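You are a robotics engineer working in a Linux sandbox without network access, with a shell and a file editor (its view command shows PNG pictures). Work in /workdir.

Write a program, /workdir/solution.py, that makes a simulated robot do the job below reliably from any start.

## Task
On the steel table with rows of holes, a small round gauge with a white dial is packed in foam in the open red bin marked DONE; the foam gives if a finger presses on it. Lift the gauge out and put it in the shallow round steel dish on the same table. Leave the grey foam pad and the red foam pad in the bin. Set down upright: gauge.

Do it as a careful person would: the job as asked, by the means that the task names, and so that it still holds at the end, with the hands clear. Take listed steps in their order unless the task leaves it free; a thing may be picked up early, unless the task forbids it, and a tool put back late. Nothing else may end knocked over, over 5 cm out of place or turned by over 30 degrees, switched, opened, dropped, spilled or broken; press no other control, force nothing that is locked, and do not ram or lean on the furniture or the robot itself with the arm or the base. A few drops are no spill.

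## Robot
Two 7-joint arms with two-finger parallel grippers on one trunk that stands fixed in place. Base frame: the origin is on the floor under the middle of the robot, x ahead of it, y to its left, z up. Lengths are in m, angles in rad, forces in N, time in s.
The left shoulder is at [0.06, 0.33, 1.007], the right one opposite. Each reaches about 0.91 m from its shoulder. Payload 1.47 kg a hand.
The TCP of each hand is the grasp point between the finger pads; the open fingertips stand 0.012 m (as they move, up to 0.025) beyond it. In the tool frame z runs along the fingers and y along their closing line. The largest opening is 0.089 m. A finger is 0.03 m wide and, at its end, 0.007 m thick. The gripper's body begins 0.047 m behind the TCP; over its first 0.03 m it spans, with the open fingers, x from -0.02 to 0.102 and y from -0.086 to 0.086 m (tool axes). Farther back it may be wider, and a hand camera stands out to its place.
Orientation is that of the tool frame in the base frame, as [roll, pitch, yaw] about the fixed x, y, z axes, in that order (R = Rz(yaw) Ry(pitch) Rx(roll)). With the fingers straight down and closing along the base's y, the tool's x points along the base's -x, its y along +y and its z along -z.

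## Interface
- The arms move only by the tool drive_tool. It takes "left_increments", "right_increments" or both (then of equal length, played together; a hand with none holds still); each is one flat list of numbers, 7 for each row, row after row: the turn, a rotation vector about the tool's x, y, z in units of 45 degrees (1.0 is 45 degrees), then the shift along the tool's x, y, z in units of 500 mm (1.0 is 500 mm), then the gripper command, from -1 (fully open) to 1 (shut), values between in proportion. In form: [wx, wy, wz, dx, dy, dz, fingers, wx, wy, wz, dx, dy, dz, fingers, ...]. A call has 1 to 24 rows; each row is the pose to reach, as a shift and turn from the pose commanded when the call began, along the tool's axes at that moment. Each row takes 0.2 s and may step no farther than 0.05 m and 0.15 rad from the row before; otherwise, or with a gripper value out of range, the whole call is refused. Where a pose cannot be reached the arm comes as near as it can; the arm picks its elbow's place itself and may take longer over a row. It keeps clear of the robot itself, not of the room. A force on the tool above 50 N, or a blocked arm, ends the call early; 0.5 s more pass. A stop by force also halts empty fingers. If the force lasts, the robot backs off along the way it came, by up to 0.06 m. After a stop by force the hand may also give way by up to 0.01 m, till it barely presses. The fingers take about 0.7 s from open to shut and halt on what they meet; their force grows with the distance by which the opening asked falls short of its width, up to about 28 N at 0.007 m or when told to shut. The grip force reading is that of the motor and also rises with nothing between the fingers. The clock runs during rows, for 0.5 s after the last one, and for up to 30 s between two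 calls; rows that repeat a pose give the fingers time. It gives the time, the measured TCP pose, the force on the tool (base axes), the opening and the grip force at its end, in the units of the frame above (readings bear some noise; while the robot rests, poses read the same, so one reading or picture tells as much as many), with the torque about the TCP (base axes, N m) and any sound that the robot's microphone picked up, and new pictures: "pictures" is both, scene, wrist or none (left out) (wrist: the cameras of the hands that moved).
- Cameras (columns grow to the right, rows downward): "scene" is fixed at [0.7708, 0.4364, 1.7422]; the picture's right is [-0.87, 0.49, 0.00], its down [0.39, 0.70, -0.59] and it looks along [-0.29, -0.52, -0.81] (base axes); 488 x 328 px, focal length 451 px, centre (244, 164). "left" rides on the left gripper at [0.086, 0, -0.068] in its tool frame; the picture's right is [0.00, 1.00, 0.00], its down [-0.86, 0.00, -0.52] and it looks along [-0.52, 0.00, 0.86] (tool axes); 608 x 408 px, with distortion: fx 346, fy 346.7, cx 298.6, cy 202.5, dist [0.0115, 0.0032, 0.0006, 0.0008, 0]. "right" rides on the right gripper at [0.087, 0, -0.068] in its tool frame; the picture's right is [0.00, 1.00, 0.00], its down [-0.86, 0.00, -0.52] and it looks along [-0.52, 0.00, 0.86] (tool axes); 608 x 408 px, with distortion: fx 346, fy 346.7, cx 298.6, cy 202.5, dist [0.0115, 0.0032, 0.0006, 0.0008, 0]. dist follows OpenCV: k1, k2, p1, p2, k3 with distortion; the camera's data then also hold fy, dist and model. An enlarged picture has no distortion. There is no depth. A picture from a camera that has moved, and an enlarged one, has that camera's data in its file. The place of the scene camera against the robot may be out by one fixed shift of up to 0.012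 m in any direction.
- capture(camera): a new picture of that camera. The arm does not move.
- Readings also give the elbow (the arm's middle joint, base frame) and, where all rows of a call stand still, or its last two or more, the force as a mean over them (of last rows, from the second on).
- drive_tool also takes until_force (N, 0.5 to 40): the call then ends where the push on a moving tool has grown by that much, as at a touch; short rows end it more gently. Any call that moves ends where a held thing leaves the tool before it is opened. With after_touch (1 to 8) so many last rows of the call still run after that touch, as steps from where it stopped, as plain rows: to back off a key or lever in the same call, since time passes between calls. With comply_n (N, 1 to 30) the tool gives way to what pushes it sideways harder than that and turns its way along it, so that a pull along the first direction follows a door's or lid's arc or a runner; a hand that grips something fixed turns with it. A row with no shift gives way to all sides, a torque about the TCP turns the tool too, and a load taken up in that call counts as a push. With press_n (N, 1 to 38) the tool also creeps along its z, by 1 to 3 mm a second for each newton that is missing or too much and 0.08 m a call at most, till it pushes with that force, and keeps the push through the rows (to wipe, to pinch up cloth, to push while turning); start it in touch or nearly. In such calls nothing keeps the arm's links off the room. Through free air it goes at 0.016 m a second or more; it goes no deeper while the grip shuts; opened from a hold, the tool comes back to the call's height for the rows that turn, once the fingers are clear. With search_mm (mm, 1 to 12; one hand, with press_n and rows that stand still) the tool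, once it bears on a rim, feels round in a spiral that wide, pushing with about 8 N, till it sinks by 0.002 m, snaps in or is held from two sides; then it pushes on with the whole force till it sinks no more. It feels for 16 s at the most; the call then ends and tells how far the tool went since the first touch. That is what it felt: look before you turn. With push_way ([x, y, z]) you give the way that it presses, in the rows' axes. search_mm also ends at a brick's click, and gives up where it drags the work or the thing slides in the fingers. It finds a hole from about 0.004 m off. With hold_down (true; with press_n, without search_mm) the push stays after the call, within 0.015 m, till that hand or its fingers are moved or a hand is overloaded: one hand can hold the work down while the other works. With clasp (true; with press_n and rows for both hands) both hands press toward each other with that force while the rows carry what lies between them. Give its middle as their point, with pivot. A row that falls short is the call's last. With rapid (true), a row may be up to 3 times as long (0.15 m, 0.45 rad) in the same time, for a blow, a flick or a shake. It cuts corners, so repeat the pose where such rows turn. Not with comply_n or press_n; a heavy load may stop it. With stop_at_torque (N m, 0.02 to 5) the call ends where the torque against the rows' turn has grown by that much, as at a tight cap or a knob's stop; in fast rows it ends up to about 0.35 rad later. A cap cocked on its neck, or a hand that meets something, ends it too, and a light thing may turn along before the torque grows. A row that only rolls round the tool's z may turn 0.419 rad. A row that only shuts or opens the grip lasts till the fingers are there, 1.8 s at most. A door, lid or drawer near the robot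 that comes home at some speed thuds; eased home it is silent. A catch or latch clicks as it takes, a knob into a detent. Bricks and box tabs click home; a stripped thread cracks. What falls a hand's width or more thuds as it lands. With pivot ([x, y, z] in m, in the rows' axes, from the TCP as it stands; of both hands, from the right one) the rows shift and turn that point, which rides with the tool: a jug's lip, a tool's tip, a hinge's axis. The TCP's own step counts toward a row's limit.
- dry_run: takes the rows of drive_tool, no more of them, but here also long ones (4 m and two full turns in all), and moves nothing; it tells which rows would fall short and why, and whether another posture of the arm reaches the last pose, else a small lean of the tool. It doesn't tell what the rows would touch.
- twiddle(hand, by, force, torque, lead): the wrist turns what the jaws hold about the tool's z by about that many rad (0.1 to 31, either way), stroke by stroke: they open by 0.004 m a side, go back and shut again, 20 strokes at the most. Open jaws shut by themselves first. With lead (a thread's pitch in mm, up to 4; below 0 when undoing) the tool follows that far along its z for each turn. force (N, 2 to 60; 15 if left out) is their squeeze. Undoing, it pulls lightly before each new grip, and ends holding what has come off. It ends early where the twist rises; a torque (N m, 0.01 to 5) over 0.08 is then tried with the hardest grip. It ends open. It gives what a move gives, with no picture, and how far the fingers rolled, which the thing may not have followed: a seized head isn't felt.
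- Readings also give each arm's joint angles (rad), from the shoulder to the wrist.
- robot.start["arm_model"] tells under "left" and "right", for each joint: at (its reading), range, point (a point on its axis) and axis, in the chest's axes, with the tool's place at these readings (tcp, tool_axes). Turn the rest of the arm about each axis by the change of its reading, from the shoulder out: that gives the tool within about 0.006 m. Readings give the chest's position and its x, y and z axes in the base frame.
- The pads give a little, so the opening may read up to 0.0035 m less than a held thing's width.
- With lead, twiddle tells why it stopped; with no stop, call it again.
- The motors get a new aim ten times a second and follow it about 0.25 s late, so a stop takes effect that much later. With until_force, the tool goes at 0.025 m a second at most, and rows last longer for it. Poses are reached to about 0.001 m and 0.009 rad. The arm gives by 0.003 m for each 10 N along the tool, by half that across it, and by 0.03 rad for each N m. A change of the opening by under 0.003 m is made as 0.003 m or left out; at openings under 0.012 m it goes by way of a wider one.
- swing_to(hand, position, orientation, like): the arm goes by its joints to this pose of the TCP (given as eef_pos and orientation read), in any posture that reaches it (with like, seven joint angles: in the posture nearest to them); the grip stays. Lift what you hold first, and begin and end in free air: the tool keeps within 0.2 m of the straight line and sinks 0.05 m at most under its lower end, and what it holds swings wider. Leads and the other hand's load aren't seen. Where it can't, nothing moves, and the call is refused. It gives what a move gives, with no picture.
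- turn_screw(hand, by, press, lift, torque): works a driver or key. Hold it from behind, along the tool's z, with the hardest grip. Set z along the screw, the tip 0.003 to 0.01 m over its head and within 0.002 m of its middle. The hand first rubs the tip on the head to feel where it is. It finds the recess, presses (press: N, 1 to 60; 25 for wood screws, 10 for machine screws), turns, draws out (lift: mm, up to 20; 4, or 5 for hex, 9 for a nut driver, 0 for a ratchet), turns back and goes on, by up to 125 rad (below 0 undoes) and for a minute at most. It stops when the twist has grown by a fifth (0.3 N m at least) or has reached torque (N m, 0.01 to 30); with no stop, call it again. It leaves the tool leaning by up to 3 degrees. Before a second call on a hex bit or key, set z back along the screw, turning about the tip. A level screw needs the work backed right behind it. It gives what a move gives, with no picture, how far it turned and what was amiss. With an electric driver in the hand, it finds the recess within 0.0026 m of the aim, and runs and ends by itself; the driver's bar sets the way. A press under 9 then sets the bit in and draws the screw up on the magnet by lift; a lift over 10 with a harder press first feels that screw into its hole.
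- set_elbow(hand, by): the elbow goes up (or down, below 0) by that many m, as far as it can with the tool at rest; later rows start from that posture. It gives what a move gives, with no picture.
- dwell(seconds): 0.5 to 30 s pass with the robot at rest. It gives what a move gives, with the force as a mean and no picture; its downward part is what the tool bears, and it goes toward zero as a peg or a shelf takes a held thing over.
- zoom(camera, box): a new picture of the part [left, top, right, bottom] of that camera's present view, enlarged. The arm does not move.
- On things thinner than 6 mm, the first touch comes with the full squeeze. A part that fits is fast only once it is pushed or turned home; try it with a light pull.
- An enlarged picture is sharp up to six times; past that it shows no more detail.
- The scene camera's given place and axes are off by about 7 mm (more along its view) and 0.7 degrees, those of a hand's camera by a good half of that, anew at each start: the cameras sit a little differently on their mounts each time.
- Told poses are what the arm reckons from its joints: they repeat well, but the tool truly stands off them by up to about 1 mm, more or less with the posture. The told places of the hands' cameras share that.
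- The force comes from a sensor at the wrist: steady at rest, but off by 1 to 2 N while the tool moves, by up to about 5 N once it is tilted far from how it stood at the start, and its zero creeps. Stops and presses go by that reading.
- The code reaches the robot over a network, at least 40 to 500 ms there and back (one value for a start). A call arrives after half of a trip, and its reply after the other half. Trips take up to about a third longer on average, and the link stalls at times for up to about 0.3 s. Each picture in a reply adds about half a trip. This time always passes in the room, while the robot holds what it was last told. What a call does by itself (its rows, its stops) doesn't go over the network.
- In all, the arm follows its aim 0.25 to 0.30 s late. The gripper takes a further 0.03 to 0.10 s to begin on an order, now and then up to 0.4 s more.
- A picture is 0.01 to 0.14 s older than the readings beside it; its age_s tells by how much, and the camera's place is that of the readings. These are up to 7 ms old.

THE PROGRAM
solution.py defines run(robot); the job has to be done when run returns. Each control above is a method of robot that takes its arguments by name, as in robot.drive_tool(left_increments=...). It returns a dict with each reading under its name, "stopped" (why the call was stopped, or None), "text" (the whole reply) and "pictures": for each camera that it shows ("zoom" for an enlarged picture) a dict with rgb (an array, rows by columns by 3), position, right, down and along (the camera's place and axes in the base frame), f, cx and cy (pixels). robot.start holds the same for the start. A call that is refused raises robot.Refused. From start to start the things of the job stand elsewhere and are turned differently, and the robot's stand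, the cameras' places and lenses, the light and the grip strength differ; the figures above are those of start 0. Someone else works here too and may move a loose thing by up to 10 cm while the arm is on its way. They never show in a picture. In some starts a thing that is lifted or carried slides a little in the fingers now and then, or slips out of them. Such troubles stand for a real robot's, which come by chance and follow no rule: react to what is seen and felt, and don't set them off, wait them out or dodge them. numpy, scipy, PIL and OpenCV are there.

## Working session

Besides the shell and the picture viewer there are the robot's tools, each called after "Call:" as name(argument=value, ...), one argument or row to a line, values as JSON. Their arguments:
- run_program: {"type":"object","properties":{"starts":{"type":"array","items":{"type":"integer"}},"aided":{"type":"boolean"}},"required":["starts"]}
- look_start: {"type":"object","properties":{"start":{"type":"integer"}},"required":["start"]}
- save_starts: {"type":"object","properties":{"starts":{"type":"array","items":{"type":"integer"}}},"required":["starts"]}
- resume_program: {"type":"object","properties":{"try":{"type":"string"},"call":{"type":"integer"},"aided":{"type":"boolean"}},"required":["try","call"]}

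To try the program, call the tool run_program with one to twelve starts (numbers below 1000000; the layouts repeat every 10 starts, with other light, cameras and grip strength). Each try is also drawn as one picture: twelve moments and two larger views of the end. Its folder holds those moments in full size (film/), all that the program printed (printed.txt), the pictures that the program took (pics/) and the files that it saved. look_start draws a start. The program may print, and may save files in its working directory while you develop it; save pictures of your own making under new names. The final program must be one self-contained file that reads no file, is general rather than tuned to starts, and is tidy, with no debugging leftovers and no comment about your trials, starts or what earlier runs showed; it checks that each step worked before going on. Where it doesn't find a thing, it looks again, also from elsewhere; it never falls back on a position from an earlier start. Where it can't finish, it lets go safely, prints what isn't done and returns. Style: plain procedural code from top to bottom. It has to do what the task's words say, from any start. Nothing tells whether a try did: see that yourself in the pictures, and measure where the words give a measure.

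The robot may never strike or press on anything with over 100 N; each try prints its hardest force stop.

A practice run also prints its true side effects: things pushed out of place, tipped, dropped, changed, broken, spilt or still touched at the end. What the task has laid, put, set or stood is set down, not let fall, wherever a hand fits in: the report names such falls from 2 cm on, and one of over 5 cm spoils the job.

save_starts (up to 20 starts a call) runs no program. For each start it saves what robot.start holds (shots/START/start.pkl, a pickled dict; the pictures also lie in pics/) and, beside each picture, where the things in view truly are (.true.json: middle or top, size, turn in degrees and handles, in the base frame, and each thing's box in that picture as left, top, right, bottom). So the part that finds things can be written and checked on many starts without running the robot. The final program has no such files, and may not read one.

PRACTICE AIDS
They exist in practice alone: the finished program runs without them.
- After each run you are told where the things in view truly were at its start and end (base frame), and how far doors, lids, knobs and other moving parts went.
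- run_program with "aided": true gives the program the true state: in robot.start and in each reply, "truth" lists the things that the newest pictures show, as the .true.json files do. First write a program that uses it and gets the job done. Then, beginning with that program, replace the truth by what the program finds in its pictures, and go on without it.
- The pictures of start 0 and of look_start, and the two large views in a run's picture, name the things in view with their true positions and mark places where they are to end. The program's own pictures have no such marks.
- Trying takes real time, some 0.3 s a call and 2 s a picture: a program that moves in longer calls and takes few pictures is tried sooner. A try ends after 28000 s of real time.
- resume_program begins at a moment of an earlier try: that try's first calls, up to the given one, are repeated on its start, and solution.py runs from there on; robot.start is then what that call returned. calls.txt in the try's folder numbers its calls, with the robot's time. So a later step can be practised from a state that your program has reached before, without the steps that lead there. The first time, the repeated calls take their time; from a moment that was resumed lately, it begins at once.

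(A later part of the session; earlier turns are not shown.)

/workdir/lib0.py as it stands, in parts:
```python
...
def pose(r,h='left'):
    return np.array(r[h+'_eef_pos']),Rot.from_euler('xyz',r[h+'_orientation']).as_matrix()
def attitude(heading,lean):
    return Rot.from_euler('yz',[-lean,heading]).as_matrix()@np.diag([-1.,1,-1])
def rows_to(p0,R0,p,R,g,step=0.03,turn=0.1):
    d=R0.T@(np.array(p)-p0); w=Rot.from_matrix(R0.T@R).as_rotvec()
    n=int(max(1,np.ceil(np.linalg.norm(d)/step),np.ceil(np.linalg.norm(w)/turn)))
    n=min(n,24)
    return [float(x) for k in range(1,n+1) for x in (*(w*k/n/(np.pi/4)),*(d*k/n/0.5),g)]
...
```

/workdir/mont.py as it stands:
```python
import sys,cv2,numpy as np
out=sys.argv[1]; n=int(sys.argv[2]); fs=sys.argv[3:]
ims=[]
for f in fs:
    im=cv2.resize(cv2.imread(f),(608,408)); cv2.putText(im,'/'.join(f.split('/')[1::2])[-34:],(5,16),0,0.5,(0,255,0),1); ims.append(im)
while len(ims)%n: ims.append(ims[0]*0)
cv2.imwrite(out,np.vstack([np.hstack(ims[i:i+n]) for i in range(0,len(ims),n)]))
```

Call:
run_program(
  starts=[9],
  aided=true,
)

```text
start 9: the program ran to its end; ended at 36 s after 20 calls; force stops 0; side effects: none; picture: runs/005_start9/film.png
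truly, at the start (base frame, m): screw-in compression gauge middle [0.46, 0.106, 0.933], turned -45.0 degrees; magnetic parts dish middle [0.698, 0.2, 0.914], turned 120.0 degrees; foam applicator middle [0.496, 0.143, 0.922]; scouring pad middle [0.423, 0.069, 0.915]; finished parts bin middle [0.46, 0.106, 0.937], turned -45.0 degrees; red valve spring retainer middle [0.615, 0.304, 0.955], slid to -0.0 (shut 0.0, open 0.016); plush toy middle [0.595, -0.297, 1.315], turned -20.0 degrees; valve spring middle [0.615, 0.304, 0.917], turned -45.0 degrees
truly, at the end (base frame, m): screw-in compression gauge middle [0.46, 0.106, 0.933], turned -45.0 degrees; magnetic parts dish middle [0.699, 0.2, 0.914], turned 120.0 degrees; foam applicator middle [0.496, 0.143, 0.922]; scouring pad middle [0.423, 0.069, 0.915]; red valve spring retainer middle [0.615, 0.304, 0.955], slid to -0.0 (shut 0.0, open 0.016); valve spring middle [0.615, 0.304, 0.917], turned -45.0 degrees; finished parts bin middle [0.46, 0.106, 0.937], turned -45.0 degrees; plush toy middle [0.595, -0.297, 1.315], turned -20.0 degrees
truly, parts that move: red valve spring retainer slides from 0 (shut) to 16 (open) mm: -0 at the start, -0 to -0 on the way, -0 at the end
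much as was asked; the commanded pose now lies on the row's line, as far along as the tool got 14.9
[2.382, -1.0, -1.672, 1.597, -1.215, 1.196, -2.459] [0.2771, 0.4639, 1.1609]
go [0.6984 0.1995 0.975 ] -> [0.6984 0.1996 0.9752] rot err 0.0044 F [0.3, 0.0, 0.2] w 0.0 23.0 None 16.0
go [0.6782 0.203  0.975 ] -> [0.6777 0.2032 0.9743] rot err 0.0102 F [0.2, 0.3, 0.0] w 0.0 22.2 None 17.6
go [0.6782 0.203  0.91  ] -> [0.6777 0.2032 0.956 ] rot err 0.0051 F [0.4, 0.0, 0.6] w 0.0 22.7 stopped in row 9 (left hand): the force on the tool changed by as much as was asked; the commanded pose now lies on the row's line, as far along as the tool got 20.0
[2.306, -0.976, -1.637, 1.696, -1.208, 1.176, -2.428] [0.2631, 0.4759, 1.1691]
go [0.6777 0.2032 0.975 ] -> [0.6781 0.2037 0.9747] rot err 0.0025 F [0.3, 0.5, -0.2] w 0.0 22.1 None 21.1
go [0.6584 0.206  0.975 ] -> [0.6576 0.2051 0.9751] rot err 0.0043 F [0.3, -0.1, -0.3] w 0.0 22.5 None 22.6
go [0.6584 0.206  0.91  ] -> [0.6583 0.2054 0.9562] rot err 0.0039 F [0.2, 0.2, 0.4] w 0.0 22.6 stopped in row 9 (left hand): the force on the tool changed by as much as was asked; the commanded pose now lies on the row's line, as far along as the tool got 25.0
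[2.231, -0.951, -1.599, 1.791, -1.206, 1.154, -2.4] [0.2479, 0.487, 1.1761]
go [0.6583 0.2054 0.975 ] -> [0.6586 0.2057 0.9751] rot err 0.0018 F [0.3, 0.4, 0.1] w 0.0 22.5 None 26.1
go [0.6436 0.2082 0.975 ] -> [0.643  0.2084 0.9751] rot err 0.0035 F [0.3, 0.0, -0.1] w 0.0 21.8 None 27.5
go [0.6436 0.2082 0.91  ] -> [0.6431 0.208  0.956 ] rot err 0.0053 F [-0.1, 0.2, 0.4] w 0.0 22.4 stopped in row 8 (left hand): the force on the tool changed by as much as was asked; the commanded pose now lies on the row's line, as far along as the tool got 29.9
[2.176, -0.939, -1.569, 1.85, -1.192, 1.143, -2.388] [0.2379, 0.4943, 1.1799]
go [0.6431 0.208  0.975 ] -> [0.6438 0.2083 0.975 ] rot err 0.0052 F [0.0, 0.0, -0.2] w 0.0 22.3 None 30.9
go [0.6288 0.2105 0.975 ] -> [0.6284 0.21   0.9751] rot err 0.0045 F [0.0, -0.1, -0.1] w 0.0 22.7 None 32.3
go [0.6288 0.2105 0.91  ] -> [0.6284 0.2094 0.9537] rot err 0.0052 F [-0.4, 0.1, 0.3] w 0.0 22.3 stopped in row 9 (left hand): the force on the tool changed by as much as was asked; the commanded pose now lies on the row's line, as far along as the tool got 34.8
[2.131, -0.922, -1.545, 1.911, -1.189, 1.133, -2.367] [0.2282, 0.499, 1.1851]
go [0.6284 0.2094 0.975 ] -> [0.6283 0.2101 0.9751] rot err 0.0066 F [0.0, 0.3, -0.4] w 0.0 22.3 None 35.9
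```

```bash
cd /workdir; head -7 runs/005_start9/printed.txt | cut -c1-150; ls runs/005_start9/pics/*.png; P=runs/005_start9/pics; python3 mont.py m.png 3 $(ls $P/*_left.png $P/*_zoom.png | sort | tail -9)
```

```text
go [0.558 0.23  1.06 ] -> [0.5573 0.2307 1.0597] rot err 0.0059 F [0.0, 0.1, 0.0] w 0.089 0.0 None 2.6
go [0.668 0.2   1.03 ] -> [0.668  0.1994 1.031 ] rot err 0.0029 F [0.0, -0.1, 0.0] w 0.089 0.0 None 6.5
go [0.668 0.2   1.03 ] -> [0.6685 0.2001 1.03  ] rot err 0.0087 F [0.2, -0.1, 0.1] w 0.0 22.3 None 9.2
go [0.698 0.2   0.975] -> [0.6981 0.1994 0.974 ] rot err 0.0068 F [-0.1, -0.3, -0.2] w 0.0 22.5 None 12.5
go [0.698 0.2   0.91 ] -> [0.6984 0.1995 0.9559] rot err 0.0068 F [0.1, 0.4, 0.2] w 0.0 21.6 stopped in row 9 (left hand): the force on the tool chang
[2.382, -1.0, -1.672, 1.597, -1.215, 1.196, -2.459] [0.2771, 0.4639, 1.1609]
go [0.6984 0.1995 0.975 ] -> [0.6984 0.1996 0.9752] rot err 0.0044 F [0.3, 0.0, 0.2] w 0.0 23.0 None 16.0
runs/005_start9/pics/000_left.png
runs/005_start9/pics/000_right.png
runs/005_start9/pics/000_scene.png
runs/005_start9/pics/001_left.png
runs/005_start9/pics/001_scene.png
runs/005_start9/pics/002_zoom.png
runs/005_start9/pics/003_left.png
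runs/005_start9/pics/003_scene.png
runs/005_start9/pics/004_zoom.png
runs/005_start9/pics/008_left.png
runs/005_start9/pics/012_left.png
runs/005_start9/pics/016_left.png
runs/005_start9/pics/019_left.png
runs/005_start9/pics/023_left.png
```

View /workdir/m.png

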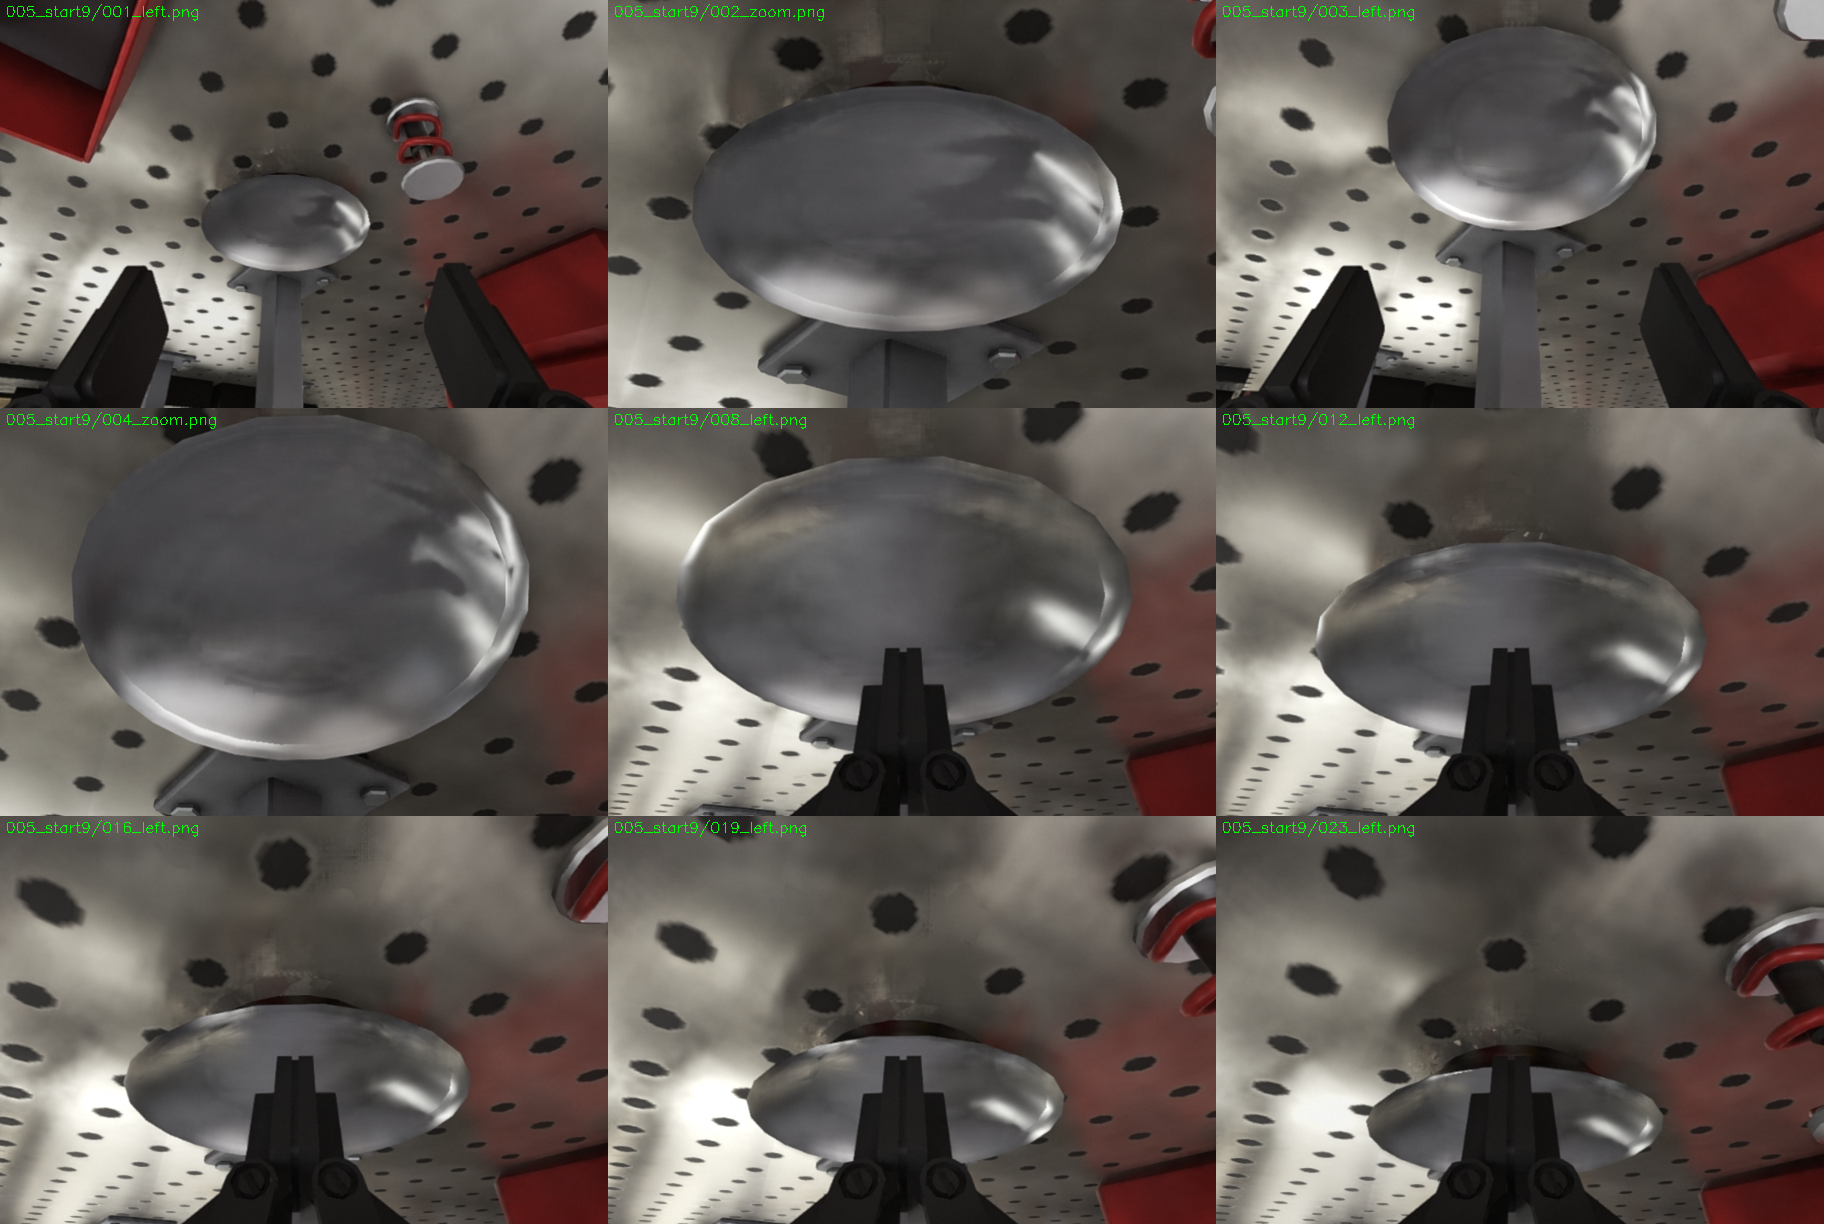

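```bash
cd /workdir; cat > ex3.py <<'E'
LOG=[]
def go(robot,r,p,R,g,step=0.03,**kw):
    p0,R0=pose(r)
    r=robot.drive_tool(left_increments=rows_to(p0,R0,p,R,g,step),**kw)
    LOG.append(r)
    return r
def tr(r,n):
    for t in r['truth']:
        if n in t['name']: return t
def run(robot):
    try: job(robot)
    finally: pickle.dump([robot.start]+LOG,open('log.pkl','wb'))
def job(robot):
    r=robot.start
    g=np.array(tr(r,'gauge')['centre']); d0=np.array(tr(r,'dish')['centre'])
    lean=np.radians(24); hd=np.radians(-40)
    f=np.array([np.cos(hd),np.sin(hd),0])
    r=go(robot,r,g*[1,1,0]+[0,0,1.12]-0.03*f,attitude(np.radians(-25),0.1),-1,pictures='wrist')
    R=attitude(hd,lean)
    for k in range(3):
        if tr(r,'gauge'): g=np.array(tr(r,'gauge')['centre'])
        tcp=np.array([g[0],g[1],0.955])
        r=go(robot,r,tcp+[0,0,0.085],R,-0.45,pictures='wrist')
        if np.linalg.norm(np.array(tr(r,'gauge')['centre'])-g)<0.002: break
        print('gauge moved',g,tr(r,'gauge')['centre'])
    r=go(robot,r,tcp,R,-0.45,step=0.01,until_force=8)
    r=go(robot,r,tcp,R,1)
    print('grip',r['left_grip_width'],r['left_grip_force'],r['left_contact_force'],pose(r)[0]-tcp,r['left_joint angles'][6])
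    r=go(robot,r,tcp+[0,0,0.10],R,1,step=0.01,pictures='wrist')
    def inhand(r):
        t=tr(r,'gauge');p,R=pose(r)
        print(r['clock'],'w',r['left_grip_width'],t and ((np.array(t['centre'])-p).round(3),t.get('tilt')),r['stopped'] and r['stopped'][:100],'q7',r['left_joint angles'][6],'elb',r['left_elbow'][2])
        return r['left_grip_width']>0.03
    if not inhand(r): return go(robot,r,pose(r)[0]+[0,0,0.03],R,-1,pictures='both')
    d=d0
    for k in range(3):
        hd=np.arctan2(d[1]-0.33,d[0]-0.06); R=attitude(hd,lean)
        pl=np.array([d[0],d[1],0.979])
        r=go(robot,r,pl-0.09*R[:,2]-0.03*np.array([np.cos(hd),np.sin(hd),0]),R,1,step=0.02,pictures='wrist')
        if not inhand(r): return go(robot,r,pose(r)[0]+[0,0,0.03],R,-1,pictures='both')
        d1=np.array(tr(r,'dish')['centre'])
        if np.linalg.norm(d1-d)<0.002: break
        print('dish moved',d,d1); d=d1
    r=go(robot,r,pl+[0,0,0.02],R,1,step=0.01,until_force=5,pictures='wrist')
    if not inhand(r): return go(robot,r,pose(r)[0]-0.05*R[:,2],R,-1,pictures='both')
    r=go(robot,r,pl+[0,0,-0.012],R,1,step=0.002,until_force=2,pictures='wrist')
    inhand(r)
    p,_=pose(r)
    r=go(robot,r,p,R,-0.5)
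    r=go(robot,r,p-0.1*R[:,2],R,-0.5,step=0.01,pictures='wrist')
    print(tr(r,'gauge'))
E
cat lib0.py ex3.py > solution.py
```

```text
(no output)
```

Call:
run_program(
  starts=[0,1,2,3,4,5,6,7,8,9],
  aided=true,
)

```text
start 0: the program ran to its end; ended at 26 s after 10 calls; force stops 0; side effects: none; picture: runs/006_start0/film.png
truly, at the start (base frame, m): screw-in compression gauge middle [0.53, 0.106, 0.933], turned -45.0 degrees; magnetic parts dish middle [0.744, 0.04, 0.914], turned -113.0 degrees; foam applicator middle [0.567, 0.143, 0.922]; scouring pad middle [0.494, 0.07, 0.915]; finished parts bin middle [0.53, 0.106, 0.937], turned -45.0 degrees
truly, at the end (base frame, m): screw-in compression gauge middle [0.745, 0.04, 0.957], turned -29.0 degrees; magnetic parts dish middle [0.744, 0.04, 0.914], turned -113.0 degrees; foam applicator middle [0.568, 0.144, 0.922]; scouring pad middle [0.494, 0.07, 0.915]; finished parts bin middle [0.53, 0.106, 0.937], turned -45.0 degrees; red valve spring retainer middle [0.686, 0.304, 0.955], slid to -0.0 (shut 0.0, open 0.016); valve spring middle [0.686, 0.304, 0.917], turned -45.0 degrees
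truly, parts that move: red valve spring retainer slides from 0 (shut) to 16 (open) mm: -0 at the start, -0 to -0 on the way, -0 at the end
grip 0.0437 28.1 [-1.0, 0.1, 3.9] [-0.0005  0.0004  0.0009] -2.854
12.2 w 0.0437 (array([ 0.   , -0.   , -0.023]), 0) None q7 -2.925 elb 1.253
14.6 w 0.0437 (array([ 0.   , -0.   , -0.023]), 0) None q7 -2.737 elb 1.2239
18.9 w 0.0437 (array([ 0.001, -0.   , -0.023]), 0) None q7 -2.758 elb 1.166
21.9 w 0.0437 (array([ 0.001,  0.   , -0.023]), 0) stopped in row 12 (left hand): the force on the tool changed by as much as was asked; the commanded  q7 -2.74 elb 1.1622
{'name': 'screw-in compression gauge', 'centre': [0.745, 0.04, 0.957], 'size': [0.044, 0.044, 0.058], 'yaw': -29.0, 'tilt': 0, 'foot_top_z': [0.928, 0.986]}

start 1: the program ran to its end; ended at 23 s after 10 calls; force stops 0; side effects: none; picture: runs/006_start1/film.png
truly, at the start (base frame, m): screw-in compression gauge middle [0.424, 0.142, 0.933], turned -45.0 degrees; magnetic parts dish middle [0.687, 0.143, 0.914], turned -131.0 degrees; foam applicator middle [0.461, 0.178, 0.922]; scouring pad middle [0.387, 0.105, 0.915]; finished parts bin middle [0.424, 0.142, 0.937], turned -45.0 degrees; red valve spring retainer middle [0.58, 0.34, 0.955], slid to -0.0 (shut 0.0, open 0.016); valve spring middle [0.58, 0.34, 0.917], turned -45.0 degrees
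truly, at the end (base frame, m): screw-in compression gauge middle [0.67, 0.148, 0.957], turned -26.0 degrees; magnetic parts dish middle [0.687, 0.143, 0.914], turned -131.0 degrees; foam applicator middle [0.475, 0.176, 0.922]; scouring pad middle [0.398, 0.104, 0.915]; red valve spring retainer middle [0.58, 0.34, 0.955], slid to -0.0 (shut 0.0, open 0.016); finished parts bin middle [0.437, 0.139, 0.937], turned -47.0 degrees; valve spring middle [0.58, 0.34, 0.917], turned -45.0 degrees
truly, parts that move: red valve spring retainer slides from 0 (shut) to 16 (open) mm: -0 at the start, -0 to -0 on the way, -0 at the end
grip 0.0437 27.7 [-1.4, 0.1, 4.2] [-0.0003  0.0004  0.0013] -2.857
11.5 w 0.0431 (array([ 0.   , -0.001, -0.052]), 2) None q7 -2.899 elb 1.24
14.2 w 0.0431 (array([-0.001,  0.001, -0.051]), 6) None q7 -2.772 elb 1.2749
18.3 w 0.0431 (array([-0.002,  0.001, -0.051]), 9) stopped in row 10 (left hand): the force on the tool changed by as much as was asked; the commanded  q7 -2.681 elb 1.241
19.4 w 0.0431 (array([-0.002,  0.001, -0.051]), 9) stopped in row 2 (left hand): the force on the tool changed by as much as was asked; the commanded p q7 -2.681 elb 1.241
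{'name': 'screw-in compression gauge', 'centre': [0.67, 0.148, 0.957], 'size': [0.044, 0.044, 0.058], 'yaw': -26.0, 'tilt': 0, 'foot_top_z': [0.928, 0.986]}

start 2: the program ran to its end; ended at 12 s after 6 calls; force stops 0; side effects: none; picture: runs/006_start2/film.png
truly, at the start (base frame, m): screw-in compression gauge middle [0.46, 0.106, 0.933], turned -45.0 degrees; magnetic parts dish middle [0.725, 0.106, 0.914], turned -95.0 degrees; foam applicator middle [0.496, 0.143, 0.922]; scouring pad middle [0.423, 0.07, 0.915]; finished parts bin middle [0.46, 0.106, 0.937], turned -45.0 degrees; red valve spring retainer middle [0.615, 0.304, 0.955], slid to -0.0 (shut 0.0, open 0.016); valve spring middle [0.615, 0.304, 0.917], turned -45.0 degrees
truly, at the end (base frame, m): screw-in compression gauge middle [0.459, 0.103, 0.933], turned -51.0 degrees; magnetic parts dish middle [0.725, 0.106, 0.914], turned -95.0 degrees; foam applicator middle [0.495, 0.14, 0.922]; scouring pad middle [0.421, 0.067, 0.915]; finished parts bin middle [0.458, 0.104, 0.937], turned -45.0 degrees; red valve spring retainer middle [0.615, 0.304, 0.955], slid to -0.0 (shut 0.0, open 0.016); valve spring middle [0.615, 0.304, 0.917], turned -45.0 degrees
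truly, parts that move: red valve spring retainer slides from 0 (shut) to 16 (open) mm: -0 at the start, -0 to -0 on the way, -0 at the end
grip 0.0437 27.8 [0.2, 0.6, 3.7] [0.0012 0.0002 0.0013] -2.887
10.7 w 0.0 (array([-0.002, -0.003, -0.077]), 0) stopped in row 6 (left hand): the held thing left the tool; the commanded pose is now the measured o q7 -2.906 elb 1.2681

start 3: the program ran to its end; ended at 29 s after 10 calls; force stops 0; side effects: none; picture: runs/006_start3/film.png
truly, at the start (base frame, m): screw-in compression gauge middle [0.495, 0.071, 0.933], turned -45.0 degrees; magnetic parts dish middle [0.712, 0.005, 0.914], turned -88.0 degrees; foam applicator middle [0.532, 0.108, 0.922]; scouring pad middle [0.458, 0.034, 0.915]; finished parts bin middle [0.495, 0.071, 0.937], turned -45.0 degrees; red valve spring retainer middle [0.65, 0.269, 0.955], slid to -0.0 (shut 0.0, open 0.016); valve spring middle [0.65, 0.269, 0.917], turned -45.0 degrees
truly, at the end (base frame, m): screw-in compression gauge middle [0.711, 0.006, 0.957], turned -36.0 degrees; magnetic parts dish middle [0.712, 0.005, 0.914], turned -88.0 degrees; foam applicator middle [0.532, 0.109, 0.922]; scouring pad middle [0.458, 0.034, 0.915]; finished parts bin middle [0.495, 0.071, 0.937], turned -45.0 degrees; red valve spring retainer middle [0.65, 0.269, 0.955], slid to -0.0 (shut 0.0, open 0.016); valve spring middle [0.65, 0.269, 0.917], turned -45.0 degrees
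truly, parts that move: red valve spring retainer slides from 0 (shut) to 16 (open) mm: -0 at the start, -0 to -0 on the way, -0 at the end
grip 0.0437 27.6 [0.3, 0.5, 4.3] [0.0005 0.0001 0.0009] -3.035
14.2 w 0.0432 (array([-0.001,  0.001, -0.024]), 0) None q7 -2.909 elb 1.2739
17.0 w 0.0432 (array([-0.001,  0.001, -0.024]), 0) None q7 -2.747 elb 1.235
21.5 w 0.0432 (array([-0.001,  0.   , -0.023]), 0) None q7 -2.73 elb 1.1772
24.8 w 0.0432 (array([-0.001,  0.001, -0.023]), 0) stopped in row 12 (left hand): the force on the tool changed by as much as was asked; the commanded  q7 -2.709 elb 1.1739
{'name': 'screw-in compression gauge', 'centre': [0.711, 0.006, 0.957], 'size': [0.044, 0.044, 0.058], 'yaw': -36.0, 'tilt': 0, 'foot_top_z': [0.928, 0.986]}

start 4: the program ran to its end; ended at 12 s after 6 calls; force stops 0; side effects: engine gauge was dropped, not set down; screw-in compression gauge was let fall 5 cm into its place; picture: runs/006_start4/film.png
truly, at the start (base frame, m): screw-in compression gauge middle [0.46, 0.106, 0.933], turned -45.0 degrees; magnetic parts dish middle [0.681, 0.054, 0.914], turned -8.0 degrees; foam applicator middle [0.496, 0.143, 0.922]; scouring pad middle [0.423, 0.069, 0.915]; finished parts bin middle [0.46, 0.106, 0.937], turned -45.0 degrees; plush toy middle [0.595, -0.297, 1.315], turned -20.0 degrees; red valve spring retainer middle [0.615, 0.304, 0.955], slid to -0.0 (shut 0.0, open 0.016); valve spring middle [0.615, 0.304, 0.917], turned -45.0 degrees
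truly, at the end (base frame, m): screw-in compression gauge middle [0.458, 0.106, 0.933], turned -55.0 degrees; magnetic parts dish middle [0.681, 0.054, 0.914], turned -8.0 degrees; foam applicator middle [0.497, 0.144, 0.922]; scouring pad middle [0.423, 0.069, 0.915]; finished parts bin middle [0.46, 0.106, 0.937], turned -45.0 degrees; red valve spring retainer middle [0.615, 0.304, 0.955], slid to -0.0 (shut 0.0, open 0.016); plush toy middle [0.595, -0.297, 1.315], turned -20.0 degrees
truly, parts that move: red valve spring retainer slides from 0 (shut) to 16 (open) mm: -0 at the start, -0 to -0 on the way, -0 at the end
grip 0.043 27.6 [-0.4, 0.2, 3.2] [0.     0.0004 0.0003] -2.885
10.8 w 0.014 (array([-0.002,  0.   , -0.101]), 0) stopped in row 9 (left hand): the held thing left the tool; the commanded pose is now the measured o q7 -2.909 elb 1.2669

start 5: the program ran to its end; ended at 15 s after 6 calls; force stops 0; side effects: none; picture: runs/006_start5/film.png
truly, at the start (base frame, m): screw-in compression gauge middle [0.424, 0.142, 0.933], turned -45.0 degrees; magnetic parts dish middle [0.52, 0.021, 0.914], turned 125.0 degrees; foam applicator middle [0.461, 0.178, 0.922]; scouring pad middle [0.387, 0.105, 0.915]; finished parts bin middle [0.424, 0.142, 0.937], turned -45.0 degrees; red valve spring retainer middle [0.58, 0.34, 0.955], slid to -0.0 (shut 0.0, open 0.016); valve spring middle [0.58, 0.34, 0.917], turned -45.0 degrees
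truly, at the end (base frame, m): screw-in compression gauge middle [0.423, 0.141, 0.933], turned -53.0 degrees; magnetic parts dish middle [0.52, 0.021, 0.914], turned 125.0 degrees; foam applicator middle [0.462, 0.179, 0.922]; scouring pad middle [0.387, 0.105, 0.915]; finished parts bin middle [0.424, 0.142, 0.937], turned -45.0 degrees; valve spring middle [0.58, 0.34, 0.917], turned -45.0 degrees
truly, parts that move: red valve spring retainer slides from 0 (shut) to 16 (open) mm: -0 at the start, -0 to -0 on the way, -0 at the end
grip 0.0436 27.5 [-0.8, 0.5, 3.7] [0.     0.     0.0013] -2.896
12.5 w 0.0004 (array([-0.001, -0.001, -0.086]), 0) stopped in row 7 (left hand): the held thing left the tool; the commanded pose is now the measured o q7 -2.936 elb 1.2479

start 6: the program ran to its end; ended at 28 s after 10 calls; force stops 0; side effects: none; picture: runs/006_start6/film.png
truly, at the start (base frame, m): screw-in compression gauge middle [0.495, 0.071, 0.933], turned -45.0 degrees; magnetic parts dish middle [0.733, 0.029, 0.914], turned 26.0 degrees; foam applicator middle [0.532, 0.108, 0.922]; scouring pad middle [0.458, 0.034, 0.915]; finished parts bin middle [0.495, 0.071, 0.937], turned -45.0 degrees; red valve spring retainer middle [0.65, 0.269, 0.955], slid to -0.0 (shut 0.0, open 0.016); plush toy middle [0.63, -0.332, 1.315], turned -20.0 degrees; valve spring middle [0.65, 0.269, 0.917], turned -45.0 degrees
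truly, at the end (base frame, m): screw-in compression gauge middle [0.733, 0.029, 0.957], turned -30.0 degrees; magnetic parts dish middle [0.733, 0.029, 0.914], turned 26.0 degrees; foam applicator middle [0.532, 0.109, 0.922]; scouring pad middle [0.458, 0.034, 0.915]; finished parts bin middle [0.495, 0.071, 0.937], turned -45.0 degrees; red valve spring retainer middle [0.65, 0.269, 0.955], slid to -0.0 (shut 0.0, open 0.016); valve spring middle [0.65, 0.269, 0.917], turned -45.0 degrees; plush toy middle [0.63, -0.332, 1.315], turned -20.0 degrees
truly, parts that move: red valve spring retainer slides from 0 (shut) to 16 (open) mm: -0 at the start, -0 to -0 on the way, -0 at the end
grip 0.0437 27.7 [-0.3, 0.8, 2.5] [1.e-04 1.e-04 6.e-04] -2.875
12.2 w 0.0431 (array([-0.   , -0.001, -0.023]), 1) None q7 -2.897 elb 1.274
15.0 w 0.0431 (array([ 0.   , -0.001, -0.023]), 1) None q7 -2.74 elb 1.23
19.7 w 0.0431 (array([-0.001, -0.   , -0.023]), 1) None q7 -2.752 elb 1.1679
22.8 w 0.0431 (array([-0.001, -0.001, -0.023]), 1) stopped in row 11 (left hand): the force on the tool changed by as much as was asked; the commanded  q7 -2.726 elb 1.1661
{'name': 'screw-in compression gauge', 'centre': [0.733, 0.029, 0.957], 'size': [0.044, 0.044, 0.058], 'yaw': -30.0, 'tilt': 0, 'foot_top_z': [0.928, 0.986]}

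start 7: the program ran to its end; ended at 30 s after 10 calls; force stops 0; side effects: none; picture: runs/006_start7/film.png
truly, at the start (base frame, m): screw-in compression gauge middle [0.495, 0.141, 0.933], turned -45.0 degrees; magnetic parts dish middle [0.707, 0.058, 0.914], turned 158.0 degrees; foam applicator middle [0.532, 0.178, 0.922]; scouring pad middle [0.458, 0.105, 0.915]; finished parts bin middle [0.495, 0.141, 0.937], turned -45.0 degrees; plush toy middle [0.63, -0.261, 1.315], turned -20.0 degrees; red valve spring retainer middle [0.651, 0.339, 0.955], slid to -0.0 (shut 0.0, open 0.016); valve spring middle [0.651, 0.339, 0.917], turned -45.0 degrees
truly, at the end (base frame, m): screw-in compression gauge middle [0.706, 0.056, 0.957], turned -34.0 degrees; magnetic parts dish middle [0.707, 0.058, 0.914], turned 158.0 degrees; foam applicator middle [0.533, 0.18, 0.922]; scouring pad middle [0.458, 0.105, 0.915]; finished parts bin middle [0.495, 0.141, 0.937], turned -45.0 degrees; red valve spring retainer middle [0.651, 0.339, 0.955], slid to -0.0 (shut 0.0, open 0.016); plush toy middle [0.63, -0.261, 1.315], turned -20.0 degrees; valve spring middle [0.651, 0.339, 0.917], turned -45.0 degrees
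truly, parts that move: red valve spring retainer slides from 0 (shut) to 16 (open) mm: -0 at the start, -0 to -0 on the way, -0 at the end
grip 0.0435 24.4 [0.9, 0.4, 3.9] [0.0003 0.0009 0.0012] -2.861
13.6 w 0.0429 (array([-0.001,  0.   , -0.03 ]), 0) None q7 -2.934 elb 1.243
16.8 w 0.0429 (array([-0.001, -0.001, -0.03 ]), 0) None q7 -2.74 elb 1.2498
21.8 w 0.0429 (array([-0.001, -0.   , -0.03 ]), 1) None q7 -2.698 elb 1.2011
24.7 w 0.0429 (array([-0.001, -0.001, -0.03 ]), 1) stopped in row 8 (left hand): the force on the tool changed by as much as was asked; the commanded p q7 -2.697 elb 1.2001
{'name': 'screw-in compression gauge', 'centre': [0.706, 0.056, 0.957], 'size': [0.044, 0.044, 0.058], 'yaw': -34.0, 'tilt': 0, 'foot_top_z': [0.928, 0.986]}

start 8: the program ran to its end; ended at 27 s after 10 calls; force stops 0; side effects: none; picture: runs/006_start8/film.png
truly, at the start (base frame, m): screw-in compression gauge middle [0.46, 0.177, 0.933], turned -45.0 degrees; magnetic parts dish middle [0.679, 0.176, 0.914], turned -124.0 degrees; foam applicator middle [0.496, 0.214, 0.922]; scouring pad middle [0.423, 0.14, 0.915]; finished parts bin middle [0.46, 0.177, 0.937], turned -45.0 degrees
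truly, at the end (base frame, m): screw-in compression gauge middle [0.677, 0.174, 0.957], turned -23.0 degrees; magnetic parts dish middle [0.679, 0.176, 0.914], turned -124.0 degrees; foam applicator middle [0.497, 0.215, 0.922]; scouring pad middle [0.423, 0.14, 0.915]; red valve spring retainer middle [0.615, 0.375, 0.955], slid to -0.0 (shut 0.0, open 0.016); finished parts bin middle [0.459, 0.177, 0.937], turned -45.0 degrees; valve spring middle [0.615, 0.375, 0.917], turned -45.0 degrees
truly, parts that move: red valve spring retainer slides from 0 (shut) to 16 (open) mm: -0 at the start, -0 to -0 on the way, -0 at the end
grip 0.0435 27.7 [-1.3, 1.7, 4.7] [-0.0004 -0.0002  0.0005] -2.873
13.1 w 0.0435 (array([-0.   , -0.001, -0.043]), 1) None q7 -2.934 elb 1.2192
15.7 w 0.0435 (array([-0.001, -0.001, -0.043]), 1) None q7 -2.731 elb 1.2722
20.6 w 0.0432 (array([-0.   , -0.   , -0.044]), 1) stopped in row 10 (left hand): the force on the tool changed by as much as was asked; the commanded  q7 -2.651 elb 1.239
22.1 w 0.0432 (array([-0.   , -0.   , -0.044]), 1) stopped in row 2 (left hand): the force on the tool changed by as much as was asked; the commanded p q7 -2.651 elb 1.239
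{'name': 'screw-in compression gauge', 'centre': [0.677, 0.174, 0.957], 'size': [0.044, 0.044, 0.058], 'yaw': -23.0, 'tilt': 0, 'foot_top_z': [0.928, 0.986]}

start 9: the program ran to its end; ended at 16 s after 7 calls; force stops 0; side effects: engine gauge was dropped, not set down; screw-in compression gauge was let fall 6 cm into its place; picture: runs/006_start9/film.png
truly, at the start (base frame, m): screw-in compression gauge middle [0.46, 0.106, 0.933], turned -45.0 degrees; magnetic parts dish middle [0.698, 0.2, 0.914], turned 120.0 degrees; foam applicator middle [0.496, 0.143, 0.922]; scouring pad middle [0.423, 0.069, 0.915]; finished parts bin middle [0.46, 0.106, 0.937], turned -45.0 degrees; red valve spring retainer middle [0.615, 0.304, 0.955], slid to -0.0 (shut 0.0, open 0.016); plush toy middle [0.595, -0.297, 1.315], turned -20.0 degrees; valve spring middle [0.615, 0.304, 0.917], turned -45.0 degrees
truly, at the end (base frame, m): screw-in compression gauge middle [0.511, 0.153, 0.966], turned -44.0 degrees; magnetic parts dish middle [0.698, 0.2, 0.914], turned 120.0 degrees; foam applicator middle [0.499, 0.144, 0.921]; scouring pad middle [0.423, 0.069, 0.915]; finished parts bin middle [0.46, 0.106, 0.937], turned -45.0 degrees; red valve spring retainer middle [0.615, 0.304, 0.955], slid to -0.0 (shut 0.0, open 0.016); valve spring middle [0.615, 0.304, 0.917], turned -45.0 degrees; plush toy middle [0.595, -0.297, 1.315], turned -20.0 degrees
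truly, parts that move: red valve spring retainer slides from 0 (shut) to 16 (open) mm: -0 at the start, -0 to -0 on the way, -0 at the end
grip 0.0432 27.7 [-0.6, -0.1, 2.9] [-0.0002  0.      0.001 ] -2.887
12.3 w 0.0432 (array([-0.   ,  0.   , -0.023]), 1) None q7 -2.922 elb 1.2663
14.1 w 0.0 (array([-0.032, -0.005, -0.091]), 9) stopped in row 6 (left hand): the held thing left the tool; the commanded pose is now the measured o q7 -2.906 elb 1.281
```

```bash
cd /workdir; ls runs/006_start1 runs/006_start1/pics | tr '\n' ' '; cat > lastpics.py <<'E'
import sys,glob
for a in sys.argv[1:]:
    d,k=a.split(':'); fs=sorted(glob.glob(f'runs/{d}/pics/*_left.png'))
    for j in k.split(','): print(fs[int(j)])
E
python3 mont.py m.png 3 $(python3 lastpics.py 006_start0:2,3,4 006_start1:3,4,-1 006_start8:3 006_start7:3 006_start2:-1 006_start4:-1 006_start9:-2,-1)
```

```text
runs/006_start1: calls.txt film film.png log.pkl pics printed.txt solution.py  runs/006_start1/pics: 000_left.json 000_left.png 000_right.json 000_right.png 000_scene.json 000_scene.png 001_left.json 001_left.png 002_left.json 002_left.png 006_left.json 006_left.png 007_left.json 007_left.png 009_left.json 009_left.png 010_left.json 010_left.png 013_left.json 013_left.png 
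```

View /workdir/m.png

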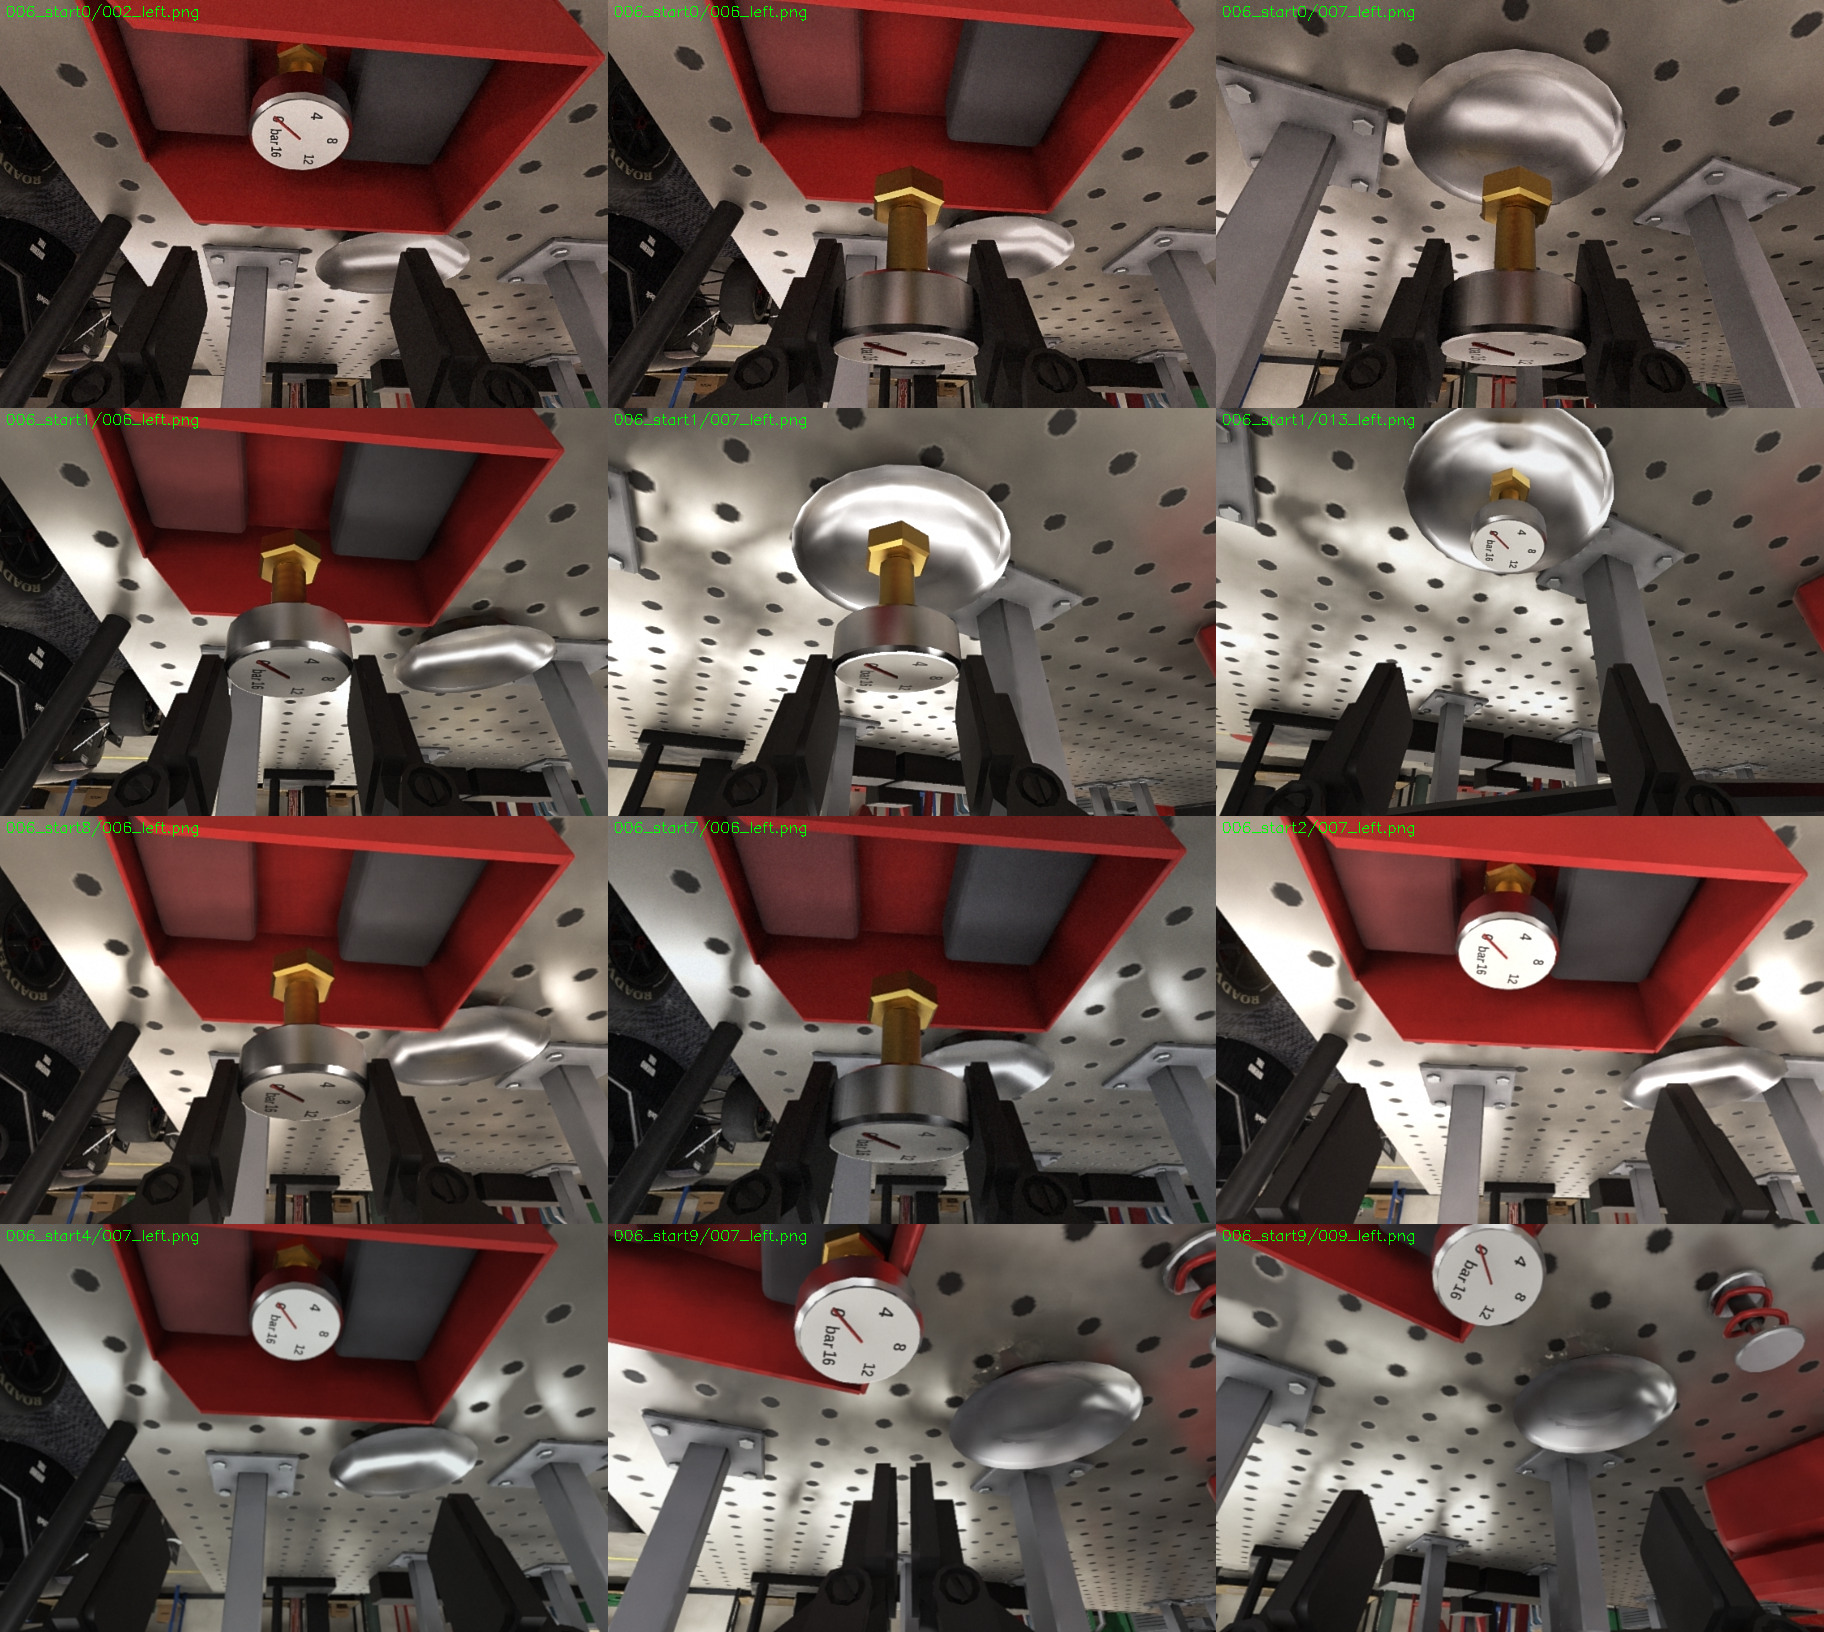

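```bash
cd /workdir; cat > ex4.py <<'E'
def go(robot,r,p,R,g,step=0.03,**kw):
    p0,R0=pose(r)
    return robot.drive_tool(left_increments=rows_to(p0,R0,p,R,g,step),**kw)
def tr(r,n):
    for t in r['truth']:
        if n in t['name']: return t
def inhand(r):
    t=tr(r,'gauge');p,R=pose(r)
    print(r['clock'],'z',p[2],'w',r['left_grip_width'],r['left_grip_force'],r['left_contact_force'],t and ((np.array(t['centre'])-p).round(3),t.get('tilt')),r['stopped'] and r['stopped'][:60])
    return r['left_grip_width']>0.03
def run(robot):
    r=robot.start
    g=np.array(tr(r,'gauge')['centre'])
    R=attitude(np.radians(45),0)
    r=go(robot,r,g*[1,1,0]+[0,0,1.06],R,-0.3,pictures='wrist')
    g=np.array(tr(r,'gauge')['centre'])
    tcp=np.array([g[0],g[1],0.952])
    r=go(robot,r,tcp,R,-0.3,step=0.01,until_force=8)
    r=go(robot,r,tcp,R,1,pictures='wrist'); inhand(r)
    r=go(robot,r,tcp+[0,0,0.10],R,1,step=0.01,pictures='wrist')
    if not inhand(r): return
    r=go(robot,r,tcp+[0.1,0.05,0.10],R,1,step=0.02,pictures='wrist')
    if not inhand(r): return
    r=go(robot,r,tcp+[0,0,0.10],R,1,step=0.02,pictures='wrist')
    inhand(r)
E
cat lib0.py ex4.py > solution.py
```

```text
(no output)
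```

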